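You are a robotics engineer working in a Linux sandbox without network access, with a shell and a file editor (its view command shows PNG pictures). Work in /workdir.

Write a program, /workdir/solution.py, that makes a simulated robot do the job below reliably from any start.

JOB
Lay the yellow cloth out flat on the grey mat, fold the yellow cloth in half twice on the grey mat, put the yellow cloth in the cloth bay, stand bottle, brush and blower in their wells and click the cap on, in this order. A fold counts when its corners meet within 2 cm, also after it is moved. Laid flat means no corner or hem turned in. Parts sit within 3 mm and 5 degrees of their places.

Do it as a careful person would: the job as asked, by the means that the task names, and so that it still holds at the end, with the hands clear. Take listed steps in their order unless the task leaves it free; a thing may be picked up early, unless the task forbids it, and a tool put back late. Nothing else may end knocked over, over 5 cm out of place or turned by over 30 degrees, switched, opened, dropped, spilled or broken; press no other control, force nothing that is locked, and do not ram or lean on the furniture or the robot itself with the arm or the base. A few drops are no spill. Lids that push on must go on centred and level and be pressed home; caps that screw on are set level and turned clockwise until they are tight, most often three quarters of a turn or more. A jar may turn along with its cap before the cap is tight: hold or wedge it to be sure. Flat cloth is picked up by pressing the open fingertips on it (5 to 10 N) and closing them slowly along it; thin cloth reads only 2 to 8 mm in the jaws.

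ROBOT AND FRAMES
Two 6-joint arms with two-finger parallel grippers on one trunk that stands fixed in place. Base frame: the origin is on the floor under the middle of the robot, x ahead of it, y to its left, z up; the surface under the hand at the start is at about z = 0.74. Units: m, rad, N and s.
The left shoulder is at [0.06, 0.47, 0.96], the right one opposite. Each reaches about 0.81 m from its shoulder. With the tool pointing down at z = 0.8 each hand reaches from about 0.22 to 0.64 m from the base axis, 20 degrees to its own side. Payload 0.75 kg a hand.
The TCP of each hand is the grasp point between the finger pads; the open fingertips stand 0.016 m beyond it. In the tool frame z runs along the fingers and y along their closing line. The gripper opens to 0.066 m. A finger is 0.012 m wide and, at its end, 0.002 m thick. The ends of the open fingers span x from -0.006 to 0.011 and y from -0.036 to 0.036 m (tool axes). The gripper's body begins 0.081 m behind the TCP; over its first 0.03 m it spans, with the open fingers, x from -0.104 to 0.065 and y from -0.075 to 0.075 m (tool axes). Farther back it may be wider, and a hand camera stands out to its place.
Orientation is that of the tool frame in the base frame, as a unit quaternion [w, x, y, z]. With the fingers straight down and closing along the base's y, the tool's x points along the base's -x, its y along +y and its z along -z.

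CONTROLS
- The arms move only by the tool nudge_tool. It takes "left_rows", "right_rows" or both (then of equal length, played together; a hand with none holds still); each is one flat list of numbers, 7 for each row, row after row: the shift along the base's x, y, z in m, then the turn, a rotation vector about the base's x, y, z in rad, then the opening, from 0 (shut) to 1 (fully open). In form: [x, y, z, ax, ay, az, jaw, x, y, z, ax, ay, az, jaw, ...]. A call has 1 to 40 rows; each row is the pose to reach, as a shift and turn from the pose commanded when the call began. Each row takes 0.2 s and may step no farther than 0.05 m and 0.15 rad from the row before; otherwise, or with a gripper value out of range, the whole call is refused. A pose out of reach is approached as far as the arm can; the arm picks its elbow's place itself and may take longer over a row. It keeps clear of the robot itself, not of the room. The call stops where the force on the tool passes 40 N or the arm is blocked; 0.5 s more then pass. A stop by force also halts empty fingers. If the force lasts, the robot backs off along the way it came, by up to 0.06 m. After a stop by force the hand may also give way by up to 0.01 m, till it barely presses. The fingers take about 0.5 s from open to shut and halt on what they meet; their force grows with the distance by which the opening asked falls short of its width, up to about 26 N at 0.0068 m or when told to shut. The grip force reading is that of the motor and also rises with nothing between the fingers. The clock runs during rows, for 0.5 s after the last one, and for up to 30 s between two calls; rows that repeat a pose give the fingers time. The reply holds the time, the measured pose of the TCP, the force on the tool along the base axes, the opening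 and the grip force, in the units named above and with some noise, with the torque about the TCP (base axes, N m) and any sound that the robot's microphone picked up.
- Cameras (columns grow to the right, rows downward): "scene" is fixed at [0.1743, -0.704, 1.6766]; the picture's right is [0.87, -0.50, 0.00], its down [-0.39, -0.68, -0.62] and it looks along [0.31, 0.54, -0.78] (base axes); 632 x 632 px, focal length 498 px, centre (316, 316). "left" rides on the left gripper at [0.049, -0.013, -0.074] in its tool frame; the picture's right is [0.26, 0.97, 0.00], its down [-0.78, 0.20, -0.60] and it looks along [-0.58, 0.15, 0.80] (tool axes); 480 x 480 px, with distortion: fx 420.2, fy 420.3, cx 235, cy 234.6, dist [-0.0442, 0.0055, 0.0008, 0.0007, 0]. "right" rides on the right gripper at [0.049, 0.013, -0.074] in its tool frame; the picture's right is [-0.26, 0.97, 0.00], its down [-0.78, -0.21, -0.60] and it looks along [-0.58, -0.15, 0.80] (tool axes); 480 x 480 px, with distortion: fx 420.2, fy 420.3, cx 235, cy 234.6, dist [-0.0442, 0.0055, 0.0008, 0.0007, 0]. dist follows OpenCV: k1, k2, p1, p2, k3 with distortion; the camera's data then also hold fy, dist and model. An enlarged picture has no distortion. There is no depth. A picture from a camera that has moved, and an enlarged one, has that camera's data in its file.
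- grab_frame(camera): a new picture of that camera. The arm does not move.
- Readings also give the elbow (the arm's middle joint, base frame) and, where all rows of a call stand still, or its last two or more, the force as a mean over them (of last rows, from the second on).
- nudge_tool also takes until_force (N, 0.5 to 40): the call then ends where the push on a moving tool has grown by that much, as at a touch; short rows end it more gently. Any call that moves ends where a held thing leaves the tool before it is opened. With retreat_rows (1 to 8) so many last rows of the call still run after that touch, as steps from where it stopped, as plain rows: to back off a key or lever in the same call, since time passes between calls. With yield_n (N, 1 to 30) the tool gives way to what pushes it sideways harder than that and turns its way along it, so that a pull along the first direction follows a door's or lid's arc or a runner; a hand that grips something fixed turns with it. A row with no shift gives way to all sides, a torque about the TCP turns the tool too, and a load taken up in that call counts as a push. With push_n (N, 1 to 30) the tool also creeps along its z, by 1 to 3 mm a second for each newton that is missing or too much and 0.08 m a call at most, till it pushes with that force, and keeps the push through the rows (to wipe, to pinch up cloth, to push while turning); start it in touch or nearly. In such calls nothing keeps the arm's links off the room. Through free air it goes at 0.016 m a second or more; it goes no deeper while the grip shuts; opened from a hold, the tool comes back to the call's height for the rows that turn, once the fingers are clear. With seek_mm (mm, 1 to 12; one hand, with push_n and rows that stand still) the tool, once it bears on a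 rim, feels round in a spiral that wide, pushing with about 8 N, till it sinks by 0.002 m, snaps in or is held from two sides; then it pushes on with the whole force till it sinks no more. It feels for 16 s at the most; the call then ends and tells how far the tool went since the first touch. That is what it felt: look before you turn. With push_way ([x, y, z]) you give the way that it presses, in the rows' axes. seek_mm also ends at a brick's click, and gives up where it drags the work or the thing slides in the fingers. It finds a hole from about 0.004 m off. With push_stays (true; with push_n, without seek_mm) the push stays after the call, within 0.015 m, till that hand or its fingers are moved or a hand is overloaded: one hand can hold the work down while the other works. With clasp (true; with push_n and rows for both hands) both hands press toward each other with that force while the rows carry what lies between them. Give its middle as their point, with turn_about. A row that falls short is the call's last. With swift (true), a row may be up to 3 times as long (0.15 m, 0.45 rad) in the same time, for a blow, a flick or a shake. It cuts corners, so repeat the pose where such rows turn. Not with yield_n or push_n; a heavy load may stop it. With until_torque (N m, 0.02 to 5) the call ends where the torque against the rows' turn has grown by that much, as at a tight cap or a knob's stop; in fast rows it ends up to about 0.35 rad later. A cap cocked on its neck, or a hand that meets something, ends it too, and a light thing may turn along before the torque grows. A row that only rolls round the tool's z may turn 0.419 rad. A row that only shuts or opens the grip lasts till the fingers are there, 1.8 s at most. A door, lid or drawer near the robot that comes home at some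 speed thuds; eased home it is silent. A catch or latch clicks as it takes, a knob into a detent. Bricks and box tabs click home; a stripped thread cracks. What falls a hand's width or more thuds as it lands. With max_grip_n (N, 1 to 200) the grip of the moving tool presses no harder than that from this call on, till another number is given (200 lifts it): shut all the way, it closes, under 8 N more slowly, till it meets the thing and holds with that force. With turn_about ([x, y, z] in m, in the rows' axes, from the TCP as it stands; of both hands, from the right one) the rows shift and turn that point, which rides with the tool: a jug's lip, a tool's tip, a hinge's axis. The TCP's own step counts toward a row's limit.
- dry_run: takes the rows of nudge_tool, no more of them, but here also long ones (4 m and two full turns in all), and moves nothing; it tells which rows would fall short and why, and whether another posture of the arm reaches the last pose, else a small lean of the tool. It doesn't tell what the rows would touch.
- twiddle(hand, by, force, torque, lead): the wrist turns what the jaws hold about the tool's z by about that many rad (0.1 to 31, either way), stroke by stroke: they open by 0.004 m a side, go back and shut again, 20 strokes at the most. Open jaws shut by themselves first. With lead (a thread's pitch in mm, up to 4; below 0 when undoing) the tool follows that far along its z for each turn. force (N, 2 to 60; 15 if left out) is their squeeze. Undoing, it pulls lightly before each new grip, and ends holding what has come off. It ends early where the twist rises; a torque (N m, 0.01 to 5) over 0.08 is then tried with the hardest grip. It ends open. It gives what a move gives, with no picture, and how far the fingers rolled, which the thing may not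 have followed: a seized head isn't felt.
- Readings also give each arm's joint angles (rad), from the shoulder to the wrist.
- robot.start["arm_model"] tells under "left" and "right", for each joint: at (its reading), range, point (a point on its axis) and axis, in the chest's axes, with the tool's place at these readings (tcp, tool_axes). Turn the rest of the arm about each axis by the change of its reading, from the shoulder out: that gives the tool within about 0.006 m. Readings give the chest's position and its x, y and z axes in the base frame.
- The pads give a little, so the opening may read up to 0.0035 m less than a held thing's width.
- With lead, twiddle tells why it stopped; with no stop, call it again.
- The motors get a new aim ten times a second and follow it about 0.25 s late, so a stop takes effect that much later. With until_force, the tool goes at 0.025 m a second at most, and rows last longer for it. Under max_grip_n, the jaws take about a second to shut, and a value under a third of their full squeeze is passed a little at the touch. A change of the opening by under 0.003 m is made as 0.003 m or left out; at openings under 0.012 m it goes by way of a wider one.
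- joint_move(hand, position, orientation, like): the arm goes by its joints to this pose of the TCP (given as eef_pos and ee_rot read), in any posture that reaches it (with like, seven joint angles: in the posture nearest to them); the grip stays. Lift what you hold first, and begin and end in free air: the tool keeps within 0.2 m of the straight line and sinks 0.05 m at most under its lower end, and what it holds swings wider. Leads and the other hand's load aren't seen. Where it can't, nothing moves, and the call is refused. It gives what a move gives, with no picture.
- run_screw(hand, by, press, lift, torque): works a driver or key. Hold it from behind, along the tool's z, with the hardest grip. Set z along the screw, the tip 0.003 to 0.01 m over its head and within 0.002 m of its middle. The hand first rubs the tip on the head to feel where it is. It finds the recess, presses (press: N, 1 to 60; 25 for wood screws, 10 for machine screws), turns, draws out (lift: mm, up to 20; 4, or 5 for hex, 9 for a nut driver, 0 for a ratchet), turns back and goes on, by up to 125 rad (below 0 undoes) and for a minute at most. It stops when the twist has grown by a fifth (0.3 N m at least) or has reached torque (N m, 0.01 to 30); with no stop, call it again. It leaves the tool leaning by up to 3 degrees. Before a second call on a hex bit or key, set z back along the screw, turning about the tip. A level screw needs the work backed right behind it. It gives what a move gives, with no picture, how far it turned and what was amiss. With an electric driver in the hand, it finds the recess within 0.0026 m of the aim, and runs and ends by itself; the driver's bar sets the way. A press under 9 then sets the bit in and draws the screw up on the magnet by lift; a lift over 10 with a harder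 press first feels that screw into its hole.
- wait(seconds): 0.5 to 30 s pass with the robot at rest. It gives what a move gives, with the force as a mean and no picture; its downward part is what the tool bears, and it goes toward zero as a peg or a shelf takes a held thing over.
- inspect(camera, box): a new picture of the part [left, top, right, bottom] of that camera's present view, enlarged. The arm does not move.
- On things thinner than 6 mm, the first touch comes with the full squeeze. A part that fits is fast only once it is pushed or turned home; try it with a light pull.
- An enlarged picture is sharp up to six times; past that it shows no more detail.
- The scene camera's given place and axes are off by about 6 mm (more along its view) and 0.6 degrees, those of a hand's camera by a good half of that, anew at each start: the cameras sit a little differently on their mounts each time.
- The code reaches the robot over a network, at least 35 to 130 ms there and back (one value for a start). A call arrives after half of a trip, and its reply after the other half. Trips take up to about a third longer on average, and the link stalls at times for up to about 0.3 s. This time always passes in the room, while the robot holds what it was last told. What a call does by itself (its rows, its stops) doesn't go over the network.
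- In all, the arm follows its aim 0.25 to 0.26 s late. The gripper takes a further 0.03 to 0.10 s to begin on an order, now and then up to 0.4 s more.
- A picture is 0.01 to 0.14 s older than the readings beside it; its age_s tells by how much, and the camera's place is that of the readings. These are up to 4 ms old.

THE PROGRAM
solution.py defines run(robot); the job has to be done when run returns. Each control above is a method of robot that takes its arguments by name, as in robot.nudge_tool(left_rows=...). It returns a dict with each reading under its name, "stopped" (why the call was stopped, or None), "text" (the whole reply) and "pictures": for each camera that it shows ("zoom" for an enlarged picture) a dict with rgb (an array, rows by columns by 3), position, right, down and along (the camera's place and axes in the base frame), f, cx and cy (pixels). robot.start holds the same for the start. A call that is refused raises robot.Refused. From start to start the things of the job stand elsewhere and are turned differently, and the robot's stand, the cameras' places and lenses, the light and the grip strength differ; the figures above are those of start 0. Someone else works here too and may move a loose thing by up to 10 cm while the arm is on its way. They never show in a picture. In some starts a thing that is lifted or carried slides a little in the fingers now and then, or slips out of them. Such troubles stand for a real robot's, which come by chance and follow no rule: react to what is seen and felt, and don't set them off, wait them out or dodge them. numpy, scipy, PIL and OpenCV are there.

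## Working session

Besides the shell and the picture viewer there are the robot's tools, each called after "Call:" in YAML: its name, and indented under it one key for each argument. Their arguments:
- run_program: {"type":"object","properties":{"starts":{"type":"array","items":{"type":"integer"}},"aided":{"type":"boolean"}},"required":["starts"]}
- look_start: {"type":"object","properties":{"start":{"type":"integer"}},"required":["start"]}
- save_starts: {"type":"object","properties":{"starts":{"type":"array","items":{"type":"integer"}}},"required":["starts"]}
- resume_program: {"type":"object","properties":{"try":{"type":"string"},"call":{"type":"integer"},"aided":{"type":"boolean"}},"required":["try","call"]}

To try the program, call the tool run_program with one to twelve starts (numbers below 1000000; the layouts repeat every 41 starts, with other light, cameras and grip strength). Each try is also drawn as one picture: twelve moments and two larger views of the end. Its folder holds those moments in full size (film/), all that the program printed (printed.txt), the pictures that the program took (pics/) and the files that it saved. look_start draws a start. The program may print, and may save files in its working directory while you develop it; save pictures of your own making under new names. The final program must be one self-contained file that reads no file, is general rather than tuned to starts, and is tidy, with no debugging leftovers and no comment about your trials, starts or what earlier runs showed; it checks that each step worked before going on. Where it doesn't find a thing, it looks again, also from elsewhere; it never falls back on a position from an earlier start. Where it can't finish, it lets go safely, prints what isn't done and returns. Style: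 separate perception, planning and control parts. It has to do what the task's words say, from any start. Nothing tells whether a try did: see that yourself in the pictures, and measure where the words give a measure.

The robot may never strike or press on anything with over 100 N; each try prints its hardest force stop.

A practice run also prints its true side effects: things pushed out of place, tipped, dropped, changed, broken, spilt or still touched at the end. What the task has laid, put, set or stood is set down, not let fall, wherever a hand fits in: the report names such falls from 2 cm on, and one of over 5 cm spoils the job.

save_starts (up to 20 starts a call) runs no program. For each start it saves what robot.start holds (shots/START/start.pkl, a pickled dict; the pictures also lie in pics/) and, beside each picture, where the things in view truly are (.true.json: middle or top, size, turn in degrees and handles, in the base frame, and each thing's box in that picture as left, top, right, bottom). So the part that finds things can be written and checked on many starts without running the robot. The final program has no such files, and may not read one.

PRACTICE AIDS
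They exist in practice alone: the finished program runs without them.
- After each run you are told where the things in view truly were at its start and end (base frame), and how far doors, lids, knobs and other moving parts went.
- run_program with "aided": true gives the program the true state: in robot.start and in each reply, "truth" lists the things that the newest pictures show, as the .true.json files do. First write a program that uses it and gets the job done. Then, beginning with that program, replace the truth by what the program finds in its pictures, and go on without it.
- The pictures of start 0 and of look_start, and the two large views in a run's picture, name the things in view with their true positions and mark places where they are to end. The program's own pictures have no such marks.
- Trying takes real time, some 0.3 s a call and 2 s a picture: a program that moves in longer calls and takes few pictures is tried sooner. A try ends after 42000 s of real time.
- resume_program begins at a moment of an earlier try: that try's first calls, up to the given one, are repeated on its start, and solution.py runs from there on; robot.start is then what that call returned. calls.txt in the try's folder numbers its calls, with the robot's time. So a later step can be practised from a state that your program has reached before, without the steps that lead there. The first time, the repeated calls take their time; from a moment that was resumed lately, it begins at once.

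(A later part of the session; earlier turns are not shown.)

```bash
cd /workdir; ls; ls src dev runs; wc -l src/* dev/*.py; cat src/a_head.py src/b_kin.py
```

```text
dev
pics
runs
shots
solution.py
src
start0
dev:
__pycache__
base.py
cal_16.pkl
cal_2.pkl
cal_20.pkl
cal_24.pkl
cal_3.pkl
cal_38.pkl
cal_7.pkl
cal_9.pkl
edges.py
exp.py
fits.pkl
lib.py
m1.png
m2.png
mock.py
montage.py
t_c.py
t_cal.py
t_find.py
t_fing.py
t_fit.py
t_geo.py
t_kin.py
t_kin2.py
t_kin3.py
t_sag.py
vis.py

runs:
004_start0
005_start2
005_start24
005_start3
006_start2
006_start24
007_start20
008_start20
009_start3
009_start38
009_start7
009_start9
010_start16
010_start2
010_start24
010_start3
010_start38
010_start7
011_start2
012_start2
013_start2
014_start2

src:
a_head.py
b_kin.py
c_calib.py
k_plan.py
m_control.py
   39 src/a_head.py
  174 src/b_kin.py
  457 src/c_calib.py
  116 src/k_plan.py
  158 src/m_control.py
  103 dev/base.py
   92 dev/edges.py
  143 dev/exp.py
   14 dev/lib.py
   48 dev/mock.py
   16 dev/montage.py
   16 dev/t_c.py
   17 dev/t_cal.py
   12 dev/t_find.py
   57 dev/t_fing.py
   20 dev/t_fit.py
   43 dev/t_geo.py
   23 dev/t_kin.py
   46 dev/t_kin2.py
   28 dev/t_kin3.py
   23 dev/t_sag.py
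   19 dev/vis.py
 1664 total
"""Pack the screen cleaning kit: spread and fold the cloth, stow it, stand the parts, click the cap on.

The file has five parts: the known shapes, kinematics, perception, planning, and control with the job itself.
All poses are true poses in a frame whose table top is z = TABLE; the arms' readings are mapped into it by a
calibration that the program makes from its own pictures.
"""
import cv2
import numpy as np
from scipy import ndimage
from scipy.optimize import least_squares
from scipy.spatial.transform import Rotation

HANDS = ("left", "right")
UP = np.array([0.0, 0.0, 1.0])

# ======================================================================================================
# Known shapes (m)
# ======================================================================================================
TABLE = 0.74
BOARD_TOP = 0.748
BAY_FLOOR = 0.752
CASE_TOP = 0.776
MAT_HALF = 0.2
PLATFORM_FRONT, PLATFORM_TOP = 0.21, 0.835  # the robot's own platform
# In the case's frame the origin is the middle of the cloth bay and x points to the wells.
BOARD_BOX = (-0.176, 0.164, -0.13, 0.13)
CASE_BOX = (-0.102, 0.160, -0.103, 0.103)
BLOCK_BOX = (0.099, 0.157, -0.1, 0.1)
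WELLS = {"bottle": (0.128, 0.062, 0.0168), "brush": (0.128, 0.004, 0.0103), "blower": (0.128, -0.058, 0.0208)}

JAW_SPAN = 0.066
TIP = np.array([0.004, 0.0, 0.016])  # middle of the fingertips in the tool frame
# Outline of the open +y finger as its camera sees it: inner edge, tip, outer edge.
FINGER = np.array([[-0.0211, 0.0379, -0.0455], [-0.0002, 0.0323, 0.0143], [0.0094, 0.0323, 0.0143],
                   [0.0094, 0.0347, 0.0143], [0.0186, 0.0533, -0.0305]])


class Failed(Exception):
    """A step could not be done."""
# ======================================================================================================
# Geometry and kinematics
# ======================================================================================================
SHOULDER = {"left": np.array([0.06, 0.47, 0.96]), "right": np.array([0.06, -0.47, 0.96])}
SIDE = {"left": -1.0, "right": 1.0}
UPPER_ARM = np.array([0.0595, 0.0, 0.3])
FOREARM = 0.3
WRIST_TO_TCP = 0.1997
JOINT_LOW = np.array([-2.9, -1.7, 0.33, -2.9, -1.75, -2.93])
JOINT_HIGH = np.array([2.9, 1.17, 2.95, 2.9, 2.13, 2.93])
EASY_POSTURE = np.array([0.0, 0.0, 1.5, 0.0, 1.5, 0.0])


def unit(v):
    v = np.asarray(v, float)
    return v / np.maximum(np.linalg.norm(v, axis=-1, keepdims=True), 1e-12)


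def norm(v):
    return np.linalg.norm(v, axis=-1)


def at_height(xy, z):
    xy = np.asarray(xy, float)[..., :2]
    return np.concatenate([xy, np.broadcast_to(z, xy.shape[:-1])[..., None]], -1)


def bearing(v):
    return np.arctan2(v[1], v[0])


def heading(angle):
    return np.array([np.cos(angle), np.sin(angle), 0.0])


def wrap(angle, period=2 * np.pi):
    return (angle + period / 2) % period - period / 2


def rot_y(a):
    c, s = np.cos(a), np.sin(a)
    return np.array([[c, 0, s], [0, 1.0, 0], [-s, 0, c]])


def rot_z(a):
    c, s = np.cos(a), np.sin(a)
    return np.array([[c, -s, 0], [s, c, 0], [0, 0, 1.0]])


def rot_exp(v):
    return cv2.Rodrigues(np.asarray(v, float))[0]


def rot_log(r):
    return Rotation.from_matrix(r).as_rotvec()


class Pose:
    """A place p and a turn r (columns: the frame's axes)."""

    def __init__(self, p, r):
        self.p, self.r = np.asarray(p, float), np.asarray(r, float)

    def __matmul__(self, other):
        return Pose(self.p + self.r @ other.p, self.r @ other.r)

    def __call__(self, points):
        return np.asarray(points) @ self.r.T + self.p

    def inv(self):
        return Pose(-self.p @ self.r, self.r.T)

    def shifted(self, by):
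        return Pose(self.p + by, self.r)

    def towards(self, other, t):
        return Pose(self.p + t * (other.p - self.p), rot_exp(t * rot_log(other.r @ self.r.T)) @ self.r)

    def gap(self, other):
        """Distance and angle to another pose."""
        cosine = (np.trace(other.r @ self.r.T) - 1) / 2
        return norm(other.p - self.p), np.arccos(np.clip(cosine, -1, 1))


def camera_mount(hand):
    side = SIDE[hand]
    axes = np.array([[-0.256 * side, 0.9667, 0.0], [-0.7756, -0.2055 * side, -0.5968],
                     [-0.577, -0.1527 * side, 0.8024]]).T
    return Pose([0.0487, 0.0129 * side, -0.0737], Rotation.from_matrix(axes).as_matrix())


CAMERA_MOUNT = {hand: camera_mount(hand) for hand in HANDS}


def tool_turn(facing, tilt=0.0, roll=0.0):
    """Fingers down and closing across the bearing `facing`, then tilted that way and rolled."""
    return rot_z(facing) @ rot_y(np.pi - tilt) @ rot_z(-roll)


def arm_frames(hand, q):
    """Joint axes, a point on each axis, and the tool's pose for the six joint angles q."""
    shoulder = SHOULDER[hand]
    waist = rot_z(q[0])
    upper = waist @ rot_y(q[1])
    elbow = shoulder + upper @ UPPER_ARM
    fore = upper @ rot_y(q[2])
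    wrist = elbow + FOREARM * fore[:, 2]
    rolled = fore @ rot_z(q[3])
    tool = rolled @ rot_y(q[4]) @ rot_z(q[5])
    axes = np.array([UP, waist[:, 1], waist[:, 1], fore[:, 2], rolled[:, 1], tool[:, 2]])
    points = np.array([shoulder, shoulder, elbow, wrist, wrist, wrist])
    return axes, points, Pose(wrist + WRIST_TO_TCP * tool[:, 2], tool)


def forward(hand, q):
    return arm_frames(hand, q)[2]


def inverse(hand, pose, like):
    """The elbow-up joint angles for a tool pose that lie nearest to `like`, or None."""
    wrist = pose.p - WRIST_TO_TCP * pose.r[:, 2] - SHOULDER[hand]
    upper, crank = norm(UPPER_ARM), np.arctan2(UPPER_ARM[0], UPPER_ARM[2])
    cosine = (wrist @ wrist - upper ** 2 - FOREARM ** 2) / (2 * upper * FOREARM)
    if abs(cosine) > 1:
        return None
    bend = np.arccos(cosine)
    lean = np.arctan2(np.hypot(*wrist[:2]), wrist[2]) - np.arctan2(FOREARM * np.sin(bend), upper + FOREARM * cosine)
    arm = [bearing(wrist), lean - crank, bend + crank]
    m = (rot_z(arm[0]) @ rot_y(lean + bend)).T @ pose.r
    options = [np.array(arm + [np.arctan2(s * m[1, 2], s * m[0, 2]), s * np.arccos(np.clip(m[2, 2], -1, 1)),
                               np.arctan2(s * m[2, 1], -s * m[2, 0])]) for s in (1, -1)]
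    return min(options, key=lambda q: np.abs(q - like).sum())


def within_limits(q):
    return q is not None and bool(np.all(q >= JOINT_LOW) and np.all(q <= JOINT_HIGH))


def servo_lead(hand, q):
    """How far each joint's aim must lead it: the sag under gravity, and the friction's half width."""
    axes, points, tool = arm_frames(hand, q)
    shoulder, elbow, wrist = points[0], points[2], points[3]
    masses = [(0.79, shoulder + 0.68 * (elbow - shoulder), 1), (0.73, elbow + 0.62 * (wrist - elbow), 2),
              (0.82, wrist + 0.096 * tool.r[:, 2], 4)]
    load = np.zeros(6)
    for mass, centre, last in masses:
        levers = (centre - points)[:last + 1]
        load[:last + 1] += 9.81 * mass * (axes[:last + 1, 1] * levers[:, 0] - axes[:last + 1, 0] * levers[:, 1])
    sag = -1e-3 * np.array([0, 3.1, 1.5, 10.0, 5.0, 0]) * load
    friction = 1e-3 * (np.array([2.5, 7.0, 7.0, 4.5, 5.0, 4.5]) + np.array([0, 1.6, 0, 0, 0, 0]) * np.abs(load))
    return sag, friction


class ArmModel:
    """One arm with the errors of its readings: base shift and turn, joint zeros, camera shift and turn."""
    PRIOR = np.array([0.005] * 3 + [0.008] * 3 + [0.04, 0.015, 0.015, 0.08, 0.03, 0.05] + [0.0035] * 3 + [0.004] * 3)

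    def __init__(self, hand, errors):
        self.hand = hand
        turn = rot_exp(errors[3:6])
        self.base = Pose(SHOULDER[hand] + errors[:3] - turn @ SHOULDER[hand], turn)
        self.zeros = errors[6:12]
        self.mount = Pose(CAMERA_MOUNT[hand].p + errors[12:15], CAMERA_MOUNT[hand].r @ rot_exp(errors[15:18]))

    def tool(self, q):
        return self.base @ forward(self.hand, q + self.zeros)

    def true_tool(self, q, read):
        return self.tool(q) @ forward(self.hand, q).inv() @ read

    def joints(self, pose, like=EASY_POSTURE):
        """The joint readings at which the tool truly has this pose, or None if it is out of reach."""
        q = inverse(self.hand, self.base.inv() @ pose, like)
        return q - self.zeros if q is not None and within_limits(q - self.zeros) else None
```

```bash
cd /workdir; cat src/c_calib.py
```

```text
# ======================================================================================================
# Perception: pictures and calibration
# ======================================================================================================
# Colours as (log R/G, log B/G, log G); only differences between them are used, so light and cast drop out.
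COLOURS = {"table": (-0.24, 0.19, 0.0), "mat": (-0.055, 0.025, -0.33), "board": (-0.43, -0.17, -0.2),
           "board side": (-0.05, -0.2, -0.6), "case": (-0.2, 0.35, -0.75), "block": (-0.045, 0.045, 0.0),
           "block side": (-0.045, 0.045, -0.45), "well": (-0.07, 0.08, -0.95)}
COLOUR_SPREAD = np.array([0.09, 0.09, 0.42])


def sample(image, pixels, outside=9.0):
    pixels = np.asarray(pixels, np.float32)
    flat = pixels.reshape(-1, 2)
    width = 4096
    padded = np.zeros((-(-max(len(flat), 1) // width) * width, 2), np.float32)
    padded[:len(flat)] = flat
    values = cv2.remap(image, padded.reshape(-1, width, 2), None, cv2.INTER_LINEAR,
                       borderMode=cv2.BORDER_CONSTANT, borderValue=(outside,) * 4)
    return values.reshape((-1,) + image.shape[2:])[:len(flat)].reshape(pixels.shape[:-1] + image.shape[2:])


def fill(image, polygon, value):
    cv2.fillPoly(image, [np.round(np.clip(polygon, -3000, 3000) * 16).astype(np.int32)], value, shift=4)


class View:
    """A picture with its camera. `pose` is the camera's true pose as far as it is known."""

    def __init__(self, camera, picture, joints, opening):
        self.camera, self.rgb, self.joints, self.opening = camera, picture["rgb"], joints, opening
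        axes = np.column_stack([picture["right"], picture["down"], picture["along"]])
        self.read = Pose(picture["position"], Rotation.from_matrix(axes).as_matrix())
        self.pose = self.read
        self.focal = np.array([picture["f"], picture.get("fy", picture["f"])], float)
        self.centre = np.array([picture["cx"], picture["cy"]], float)
        self.dist = np.array(picture.get("dist", np.zeros(5)), float)
        self.size = np.array(self.rgb.shape[1::-1])

    def colours(self, blur=0.7):
        logs = np.log(cv2.GaussianBlur(self.rgb.astype(np.float32), (0, 0), blur) + 4)
        return np.dstack([logs[..., 0] - logs[..., 1], logs[..., 2] - logs[..., 1], logs[..., 1]])

    def project(self, points, pose=None):
        pose = pose or self.pose
        local = (np.asarray(points) - pose.p) @ pose.r
        xy = np.clip(local[..., :2] / np.maximum(local[..., 2:], 1e-3), -2, 2)
        x, y, k = xy[..., 0], xy[..., 1], self.dist
        r2 = x * x + y * y
        gain = 1 + r2 * (k[0] + r2 * (k[1] + r2 * k[4]))
        return self.centre + self.focal * np.stack([x * gain + 2 * k[2] * x * y + k[3] * (r2 + 2 * x * x),
                                                    y * gain + k[2] * (r2 + 2 * y * y) + 2 * k[3] * x * y], -1)

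    def rays(self, pixels):
        pixels = np.asarray(pixels, float)
        matrix = np.array([[self.focal[0], 0, self.centre[0]], [0, self.focal[1], self.centre[1]], [0, 0, 1]])
        xy = cv2.undistortPoints(pixels.reshape(-1, 1, 2), matrix, self.dist).reshape(pixels.shape)
        return unit(at_height(xy, 1.0) @ self.pose.r.T)

    def on_plane(self, pixels, z):
        rays = self.rays(pixels)
        return self.pose.p + rays * ((z - self.pose.p[2]) / np.minimum(rays[..., 2], -1e-3))[..., None]

    def shows(self, points, margin=0):
        pixels = self.project(points)
        ahead = (np.asarray(points) - self.pose.p) @ self.pose.r[:, 2] > 0.03
        return ahead & np.all((pixels >= margin) & (pixels <= self.size - 1 - margin), -1)

    def edge_normals(self, points, tangents, pose=None):
        pixels = self.project(points, pose)
        along = unit(self.project(points + 1e-3 * unit(tangents), pose) - pixels)
        return pixels, np.column_stack([-along[:, 1], along[:, 0]])

    def sharpen(self, pixels, normals):
        """Move edge pixels along their normals to the middle of the colour step."""
        steps = np.arange(-2.5, 2.6, 0.25)
        image = cv2.GaussianBlur(self.rgb.astype(np.float32), (0, 0), 0.6)
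        lines = sample(image, pixels[:, None] + steps[:, None] * normals[:, None])
        change = lines[:, -3:].mean(1) - lines[:, :3].mean(1)
        slope = np.maximum(((lines[:, 2:] - lines[:, :-2]) * change[:, None]).sum(-1), 0) ** 2 + 1e-6
        return pixels + normals * np.clip(slope @ steps[1:-1] / slope.sum(1), -1, 1)[:, None]


def rectangle(box, z):
    x0, x1, y0, y1 = box
    return np.array([[x0, y0, z], [x1, y0, z], [x1, y1, z], [x0, y1, z]])


def circle(x, y, radius, z, n=24):
    angles = np.linspace(0, 2 * np.pi, n, endpoint=False)
    return np.column_stack([x + radius * np.cos(angles), y + radius * np.sin(angles), np.full(n, z)])


def outline_points(polygon, step):
    """Points along a closed polygon, and its direction at each."""
    points, tangents = [], []
    for a, b in zip(polygon, np.roll(polygon, -1, 0)):
        n = max(1, int(norm(b - a) / step))
        points.append(a + (np.arange(n)[:, None] + 0.5) / n * (b - a))
        tangents.append(np.tile(b - a, (n, 1)))
    return np.vstack(points), np.vstack(tangents)


def fixture_faces(name, eye):
    """The faces of the mat or of the case on its board that are seen from `eye`, back to front."""
    if name == "mat":
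        return [(rectangle((-MAT_HALF, MAT_HALF) * 2, TABLE + 0.0005), "mat")]
    faces = []
    for box, foot, top, colour, side in ((BOARD_BOX, TABLE, BOARD_TOP, "board", "board side"),
                                         (CASE_BOX, BOARD_TOP, CASE_TOP, "case", "case")):
        rim = rectangle(box, top)
        for a, b in zip(rim, np.roll(rim, -1, 0)):
            if np.cross(b - a, UP) @ (eye - a) > 0:
                faces.append((np.array([a, b, at_height(b, foot), at_height(a, foot)]), side))
        faces.append((rim, colour))
    block = rectangle(BLOCK_BOX, CASE_TOP)
    if eye[0] < BLOCK_BOX[0]:
        faces.append((np.vstack([block[[0, 3]], at_height(block[[3, 0]], BAY_FLOOR)]), "block side"))
    faces.append((block, "block"))
    return faces + [(circle(*well, CASE_TOP), "well") for well in WELLS.values()]


def fixture_edges(view, pose, fixtures, gap):
    """The fixtures' edges as a camera at `pose` should see them: points, directions, colour steps, weights, owners."""
    border = 120
    faces = [(frame(polygon), colour, owner) for owner, (name, frame) in enumerate(fixtures.items())
             for polygon, colour in fixture_faces(name, frame.inv()(pose.p))]
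    labels = np.zeros(view.size[::-1] + 2 * border, np.uint8)
    for index, (polygon, _, _) in enumerate(faces):
        bent = np.vstack([np.linspace(a, b, 6) for a, b in zip(polygon, np.roll(polygon, -1, 0))])
        fill(labels, view.project(bent, pose) + border, index + 1)
    colours = np.array([COLOURS["table"]] + [COLOURS[colour] for _, colour, _ in faces])
    found = []
    for index, (polygon, colour, owner) in enumerate(faces):
        if colour in ("case", "block side"):
            continue
        points, tangents = outline_points(polygon, 0.006 if colour in ("block", "well") else 0.01)
        pixels, normals = view.edge_normals(points, tangents, pose)
        keep = ((points - pose.p) @ pose.r[:, 2] > 0.05) & np.all((pixels > -110) & (pixels < view.size + 110), 1)
        sides = [labels[tuple(np.round(pixels[keep] + border + s * gap * normals[keep]).astype(int).T[::-1])]
                 for s in (1, -1)]
        step = colours[sides[0]] - colours[sides[1]]
        seen = (np.maximum(*sides) == index + 1) & np.any(step != 0, 1)
        weight = 0.3 if colour.startswith("board") else 1.0
        found.append((points[keep][seen], tangents[keep][seen], step[seen], np.full(seen.sum(), weight),
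                      np.full(seen.sum(), owner)))
    return [np.concatenate(column) for column in zip(*found)]


def step_match(seen, expected):
    return np.exp(-0.5 * (((seen - expected) / COLOUR_SPREAD) ** 2).sum(-1))


def find_steps(colours, pixels, normals, expected, reach):
    """Search along the normals for the expected colour steps. Gives the pixels, and which were found."""
    offsets = np.arange(-reach - 3, reach + 3.1, 0.5)
    lines = sample(colours, pixels[:, None] + offsets[:, None] * normals[:, None])
    expected = expected[:, None]
    weights = expected / COLOUR_SPREAD ** 2
    slope = ((lines[:, 6:-2] - lines[:, 2:-6]) * weights).sum(-1) / (weights * expected).sum(-1)
    fitting = np.where(step_match(lines[:, 8:] - lines[:, :-8], expected) > 0.1, slope, 0)
    rows, best = np.arange(len(pixels)), fitting[:, 2:-2].argmax(1) + 2
    before, peak, after = slope[rows, best - 2], slope[rows, best], slope[rows, best + 2]
    found = (fitting[rows, best] > 0.3) & (peak >= before) & (peak >= after)
    shift = offsets[4:-4][best] + np.clip((before - after) / (2 * (before - 2 * peak + after) - 1e-9), -1, 1)
    return pixels + shift[:, None] * normals, found


def aim_roughly(view, pose, fixtures, reach, rolls):
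    """Turn the camera's pose so that the fixtures' edges fall near those in the picture."""
    colours = view.colours(1.5)
    points, tangents, expected = (column[::2] for column in fixture_edges(view, pose, fixtures, 4)[:3])
    grid = np.arange(-reach, reach + 1, 4)
    shifts = np.stack(np.meshgrid(grid, grid), -1).reshape(-1, 1, 2)
    best_score, best = 0.0, pose
    for roll in rolls:
        rolled = Pose(pose.p, pose.r @ rot_z(roll))
        pixels, normals = view.edge_normals(points, tangents, rolled)
        seen = sample(colours, pixels + shifts + 4 * normals) - sample(colours, pixels + shifts - 4 * normals)
        scores = np.maximum(0, step_match(seen, expected) - 1.5 * step_match(0, expected)).sum(1)
        if scores.max() > best_score:
            du, dv = shifts[scores.argmax(), 0] / view.focal
            best_score, best = scores.max(), Pose(pose.p, rolled.r @ rot_exp([dv, -du, 0]))
    return best


def nudged(pose, by):
    return Pose(pose.p + by[:3], pose.r @ rot_exp(by[3:6]))


def numeric_jacobian(function, size, step=1e-5):
    value = function(np.zeros(size))
    return value, np.column_stack([(function(step * e) - value) / step for e in np.eye(size)])


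class Calibration:
    """Both arms' errors, the scene camera's error and the places of mat and case, fitted to all pictures."""
    SLOTS = {"left": slice(0, 18), "right": slice(18, 36), "scene": slice(36, 42)}
    FIXTURES = slice(42, 48)
    PRIOR = np.concatenate([ArmModel.PRIOR, ArmModel.PRIOR, [0.007] * 3, [0.008] * 3, [0.03, 0.03, 0.1] * 2])
    UNSTEADINESS = np.array([3e-4] * 3 + [7e-4] * 3)  # of a single picture's pose, beyond the model

    def __init__(self, mat, case):
        """mat and case: rough (x, y, yaw)."""
        self.rough = np.concatenate([mat, case])
        self.sightings, self.finger_sightings = [], []
        self.covariance = np.diag(self.PRIOR ** 2)
        self.adopt(np.zeros(48))

    def adopt(self, errors):
        self.errors = errors
        self.arm = {hand: ArmModel(hand, errors[self.SLOTS[hand]]) for hand in HANDS}
        self.fixtures = self.frames(errors[self.FIXTURES])
        self.mat, self.case = self.fixtures["mat"], self.fixtures["case"]

    def frames(self, errors):
        places = (self.rough + errors).reshape(2, 3)
        return {name: Pose([x, y, 0], rot_z(yaw)) for name, (x, y, yaw) in zip(("mat", "case"), places)}

    def camera_pose(self, view):
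        if view.camera == "scene":
            return nudged(view.read, self.errors[self.SLOTS["scene"]])
        arm = self.arm[view.camera]
        return arm.true_tool(view.joints[view.camera], view.read @ CAMERA_MOUNT[view.camera].inv()) @ arm.mount

    def pose_jacobian(self, view, pose):
        """How the camera's pose and the fixtures' places follow from the errors."""
        jacobian = np.zeros((12, 48))
        jacobian[6:, self.FIXTURES] = np.eye(6)
        own = jacobian[:6, self.SLOTS[view.camera]]
        if view.camera == "scene":
            own[:] = np.eye(6)
            return jacobian
        arm = self.arm[view.camera]
        axes, points, tool = arm_frames(view.camera, view.joints[view.camera] + arm.zeros)
        axes, points = np.vstack([np.eye(3), axes]), np.vstack([points[[0, 0, 0]], points])
        own[:3, :3], own[:3, 12:15], own[3:, 15:18] = np.eye(3), tool.r, np.eye(3)
        own[:3, 3:12], own[3:, 3:12] = np.cross(axes, pose.p - points).T, (axes @ pose.r).T
        return jacobian

    def edge_residuals(self, view, pose, places, edges):
        """Pixel residuals of found edges, and their Jacobian for the camera's pose and the fixtures' places."""
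        local, owners, pixels, normals, weights = edges

        def residuals(by):
            mat, case = self.frames(places + by[6:]).values()
            points = np.where(owners[:, None] == 0, mat(local), case(local))
            return weights * ((view.project(points, nudged(pose, by)) - pixels) * normals).sum(1)
        return numeric_jacobian(residuals, 12)

    def register(self, view):
        """Fit the fixtures to a picture. Gives the fitted pose and places with their information, or None."""
        start = self.camera_pose(view)
        jacobian = self.pose_jacobian(view, start)
        spread = jacobian @ self.covariance @ jacobian.T + np.diag(np.r_[3 * self.UNSTEADINESS, [1e-4] * 6] ** 2)
        relative = np.sqrt(np.diag(spread))
        pose, places, colours = start, self.errors[self.FIXTURES].copy(), view.colours()
        rough = relative[3:6].max() > 0.007
        if rough:
            rolls = np.radians([-6, -4, -2, 0, 2, 4, 6] if relative[5] > 0.015 else [0])
            pose = aim_roughly(view, pose, self.fixtures, 72 if relative[3:6].max() > 0.015 else 32, rolls)
        stiffness = np.linalg.inv(spread)
        for reach in (14, 10, 6, 3, 2) if rough else (8, 4, 2):
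            fixtures = self.frames(places)
            points, tangents, expected, weights, owners = fixture_edges(view, pose, fixtures, 2.5)
            pixels, normals = view.edge_normals(points, tangents, pose)
            pixels, found = find_steps(colours, pixels, normals, expected, reach)
            if found.sum() < 30:
                return None
            if reach <= 3:
                pixels = view.sharpen(pixels, normals)
            local = np.where(owners[:, None] == 0, fixtures["mat"].inv()(points), fixtures["case"].inv()(points))
            edges = [column[found] for column in (local, owners, pixels, normals, weights)]
            scale = max(0.5, reach / 5)
            for _ in range(3):
                residuals, slopes = self.edge_residuals(view, pose, places, edges)
                trust = 1 / (scale ** 2 + residuals ** 2)
                information = slopes.T @ (trust[:, None] * slopes)
                drift = np.r_[pose.p - start.p, rot_log(start.r.T @ pose.r), places - self.errors[self.FIXTURES]]
                step = -np.linalg.solve(information + stiffness, slopes.T @ (trust * residuals) + stiffness @ drift)
                pose, places = nudged(pose, step), places + step[6:]
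        if np.median(np.abs(residuals)) > 0.4 or drift @ stiffness @ drift > 60:
            return None
        slack = np.diag(np.r_[self.UNSTEADINESS, [0] * 6] ** 2)
        return pose, places, np.linalg.solve(np.eye(12) + information @ slack, information)

    def add(self, view):
        """Learn from a picture of the fixtures, and give it its best pose."""
        fit = self.register(view)
        if fit is not None:
            self.sightings.append((view, *fit))
            self.solve()
        view.pose = self.camera_pose(view)
        return fit is not None

    def add_fingers(self, view):
        """Learn where a hand's camera sits from the outline of its open fingers."""
        points, tangents = [], []
        for side in (1, -1):
            for a, b, n in ((0, 1, 24), (1, 2, 8), (3, 4, 20)):
                points.append(np.linspace(FINGER[a], FINGER[b], n + 4)[2:-2] * [1, side, 1])
                tangents.append(np.tile((FINGER[a] - FINGER[b]) * [1, side, 1] * side, (n, 1)))
        points, tangents = np.vstack(points), np.vstack(tangents)
        grey = cv2.GaussianBlur(view.rgb.astype(np.float32).mean(2), (0, 0), 0.8)
        prior, mount = ArmModel.PRIOR[12:], CAMERA_MOUNT[view.camera]
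        errors = self.errors[self.SLOTS[view.camera]][12:].copy()
        for reach in (34, 24, 12, 6, 3):
            pixels, normals = view.edge_normals(points, tangents, nudged(mount, errors))
            offsets = np.arange(-reach - 2, reach + 2.1, 0.5)
            lines = sample(grey, pixels[:, None] + offsets[:, None] * normals[:, None], np.nan)
            rise = np.nan_to_num(lines[:, 4:] - lines[:, :-4])
            best = (rise / (np.nan_to_num(lines[:, :-4], nan=255) + 10) ** 2).argmax(1)
            found = rise[np.arange(len(best)), best] > 8
            pixels = pixels + normals * offsets[2:-2][best][:, None]
            for _ in range(2):
                pixels = view.sharpen(pixels, normals)
            scale = max(0.5, reach / 6)
            for _ in range(4):
                residuals, slopes = numeric_jacobian(
                    lambda by: ((view.project(points, nudged(mount, errors + by)) - pixels) * normals).sum(1), 6)
                trust = found / (scale ** 2 + residuals ** 2) / 8
                information = slopes.T @ (trust[:, None] * slopes)
                errors -= np.linalg.solve(information + np.diag(prior ** -2.0),
                                          slopes.T @ (trust * residuals) + errors / prior ** 2)
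        if (found & (np.abs(residuals) < 0.7)).sum() >= 50:
            self.finger_sightings.append((view.camera, errors, information))
            self.solve()

    def solve(self):
        for _ in range(3):
            normal, gradient = np.diag(self.PRIOR ** -2.0), self.errors / self.PRIOR ** 2
            for view, fitted, places, information in self.sightings:
                pose = self.camera_pose(view)
                jacobian = self.pose_jacobian(view, pose)
                miss = np.r_[pose.p - fitted.p, rot_log(fitted.r.T @ pose.r), self.errors[self.FIXTURES] - places]
                trust = 1.0 if view is self.sightings[-1][0] else 1 / (1 + miss @ information @ miss / 30)
                normal = normal + trust * jacobian.T @ information @ jacobian
                gradient = gradient + trust * jacobian.T @ information @ miss
            for hand, errors, information in self.finger_sightings:
                slot = slice(self.SLOTS[hand].start + 12, self.SLOTS[hand].stop)
                normal[slot, slot] += information
                gradient[slot] += information @ (self.errors[slot] - errors)
            self.covariance = np.linalg.inv(normal)
            self.adopt(self.errors - self.covariance @ gradient)
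        for view, *_ in self.sightings:
            view.pose = self.camera_pose(view)

    def doubt(self, hand, point):
        """The standard error of the hand's place near a point, relative to the case."""
        q = self.arm[hand].joints(Pose(point, tool_turn(bearing(point - SHOULDER[hand]), 0.3)))
        if q is None:
            return np.inf
        axes, points, _ = arm_frames(hand, q)
        axes, points = np.vstack([np.eye(3), axes]), np.vstack([points[[0, 0, 0]], points])
        jacobian = np.zeros((3, 48))
        jacobian[:, self.SLOTS[hand]][:, :12] = np.hstack([np.eye(3), np.cross(axes, point - points).T])
        jacobian[:, 45:48] = -np.column_stack([np.eye(3)[:, :2], np.cross(UP, point - self.case.p)])
        return np.sqrt(np.trace(jacobian @ self.covariance @ jacobian.T))


def robot_mask(view, arms):
    """Pixels that the robot itself may cover."""
    mask = np.zeros(view.size[::-1], np.uint8)
    for hand in HANDS:
        if hand == view.camera:
            tool = view.pose @ arms[hand].mount.inv()
            inward = np.array([0, (JAW_SPAN - view.opening[hand]) / 2 + 0.001, 0])
            hull = np.vstack([FINGER + [0, 0, 0.002], [[0.035, 0.036, -0.05], [0.035, 0.08, -0.06],
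                                                       [-0.03, 0.037, -0.06], [-0.03, 0.08, -0.06]]]) - inward
            for side in (1, -1):
                points = hull * [1, side, 1]
                pairs = np.linspace(points[:, None], points[None], 8).reshape(-1, 3)
                pairs = tool(pairs)[(tool(pairs) - view.pose.p) @ view.pose.r[:, 2] > 0.01]
                fill(mask, cv2.convexHull(view.project(pairs).astype(np.float32))[:, 0], 1)
            mask = cv2.dilate(mask, np.ones((5, 5), np.uint8))
            continue
        for centre, radius in zip(*robot_balls(arms[hand], view.joints[hand])):
            depth = (centre - view.pose.p) @ view.pose.r[:, 2]
            if depth > 0.05:
                pixel = tuple(int(v) for v in np.clip(view.project(centre), -5000, 5000))
                cv2.circle(mask, pixel, int(1.1 * radius * view.focal[0] / depth) + 2, 1, -1)
    return mask > 0


# Balls (x, y, z, radius) that cover a gripper, in its tool frame.
GRIPPER_BALLS = np.array(
    [[0.004, y, 0.006, 0.011] for y in (-0.034, -0.017, 0, 0.017, 0.034)]
    + [[0.002, y, -0.015, 0.016] for y in (-0.038, 0, 0.038)] + [[0, y, -0.045, 0.024] for y in (-0.044, 0, 0.044)]
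    + [[0, y, -0.088, 0.032] for y in (-0.05, 0, 0.05)] + [[0.047, y, -0.09, 0.02] for y in (-0.013, 0.013)]
    + [[-0.045, 0, -0.11, 0.028], [-0.078, -0.012, -0.108, 0.028], [-0.078, 0.012, -0.108, 0.028],
       [0, 0, -0.13, 0.042], [0, 0, -0.165, 0.04]])
FINGER_BALLS = 11  # so many of them, the first, cover the fingers


def robot_balls(arm, q):
    """Centres and radii of balls that cover an arm; the gripper's come first."""
    _, points, tool = arm_frames(arm.hand, q + arm.zeros)
    shoulder, elbow, wrist = points[0], points[2], points[3]
    centres = np.vstack([tool(GRIPPER_BALLS[:, :3]), np.linspace(wrist, elbow, 8), np.linspace(elbow, shoulder, 8),
                         shoulder - np.outer([0.06, 0.12], UP)])
    return arm.base(centres), np.r_[GRIPPER_BALLS[:, 3], [0.045] * 8, [0.05] * 8, 0.08, 0.11]


def table_colour(colours):
    """The commonest bluish colour among samples from the table's plane."""
    bluish = colours[(colours[:, 1] - colours[:, 0] > 0.15) & (colours[:, 1] > -0.05) & (colours[:, 2] < 8)]
    bluish = bluish[::max(1, len(bluish) // 1500)]
    if len(bluish) < 20:
        return None
    bluish = bluish[bluish[:, 2] > np.percentile(bluish[:, 2], 90) - 0.55]
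    near = norm(bluish[:, None, :2] - bluish[None, :, :2]) < 0.05
    return np.median(bluish[near[near.sum(1).argmax()]], 0)


def find_fixtures(views, arms):
    """Rough (x, y, yaw) of the mat and the case from pictures, by matching top views; None if either is not seen."""
    cell, corner, shape = 0.01, np.array([-0.1, -1.1]), (120, 190)
    ground = at_height(corner + cell * np.stack(np.indices(shape), -1), BOARD_TOP)
    names = ("table", "mat", "board", "case")
    votes = np.zeros(shape + (len(names),), np.float32)
    seen = np.zeros(shape, np.float32)
    for view in views:
        pixels = view.project(ground)
        clear = view.shows(ground) & (sample(robot_mask(view, arms).astype(np.float32), pixels) < 0.5)
        clear &= ground[..., 0] > PLATFORM_FRONT
        colours = sample(view.colours(1.2), pixels)
        table = table_colour(colours[clear])
        if table is None:
            continue
        for k, name in enumerate(names):
            miss = (colours - table - np.subtract(COLOURS[name], COLOURS["table"])) / [0.08, 0.08, 0.35]
            votes[..., k] += clear * np.exp(-0.5 * (miss ** 2).sum(-1))
        seen += clear
    votes /= np.maximum(seen, 1)[..., None]
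    local = at_height(cell * (np.stack(np.indices((59, 59)), -1) - 29), 0.0)
    places = []
    for name, yaws in (("mat", np.arange(-45, 45, 3)), ("case", np.arange(-180, 180, 4))):
        best = (0.0, None)
        for yaw in np.radians(yaws):
            x, y = (local @ rot_z(yaw))[..., :2].transpose(2, 0, 1)

            def inside(box, grow=0.0):
                return (x > box[0] - grow) & (x < box[1] + grow) & (y > box[2] - grow) & (y < box[3] + grow)
            pattern = np.zeros(local.shape[:2] + (len(names),), np.float32)
            if name == "mat":
                box = (-MAT_HALF, MAT_HALF) * 2
                pattern[inside(box, 0.03)], pattern[inside(box)] = (1, -1, 0, 0), (-1, 1, -1, -1)
            else:
                pattern[inside(BOARD_BOX, 0.02)], pattern[inside(BOARD_BOX)] = (0.3, 0, -1, 0), (-1, -1, 2, -1)
                pattern[inside(CASE_BOX)], pattern[inside(BLOCK_BOX)] = (-0.5, -0.5, -2, 2), (-0.5, 1, -1, -1)
            scores = cv2.matchTemplate(votes, pattern, cv2.TM_CCORR) / np.maximum(pattern, 0).sum()
            if scores.max() > best[0]:
                index = np.array(np.unravel_index(scores.argmax(), scores.shape))
                best = (scores.max(), np.r_[corner + cell * (index + 29), yaw])
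        if best[0] < 0.1:
            return None
        places.append(best[1])
    return places
```

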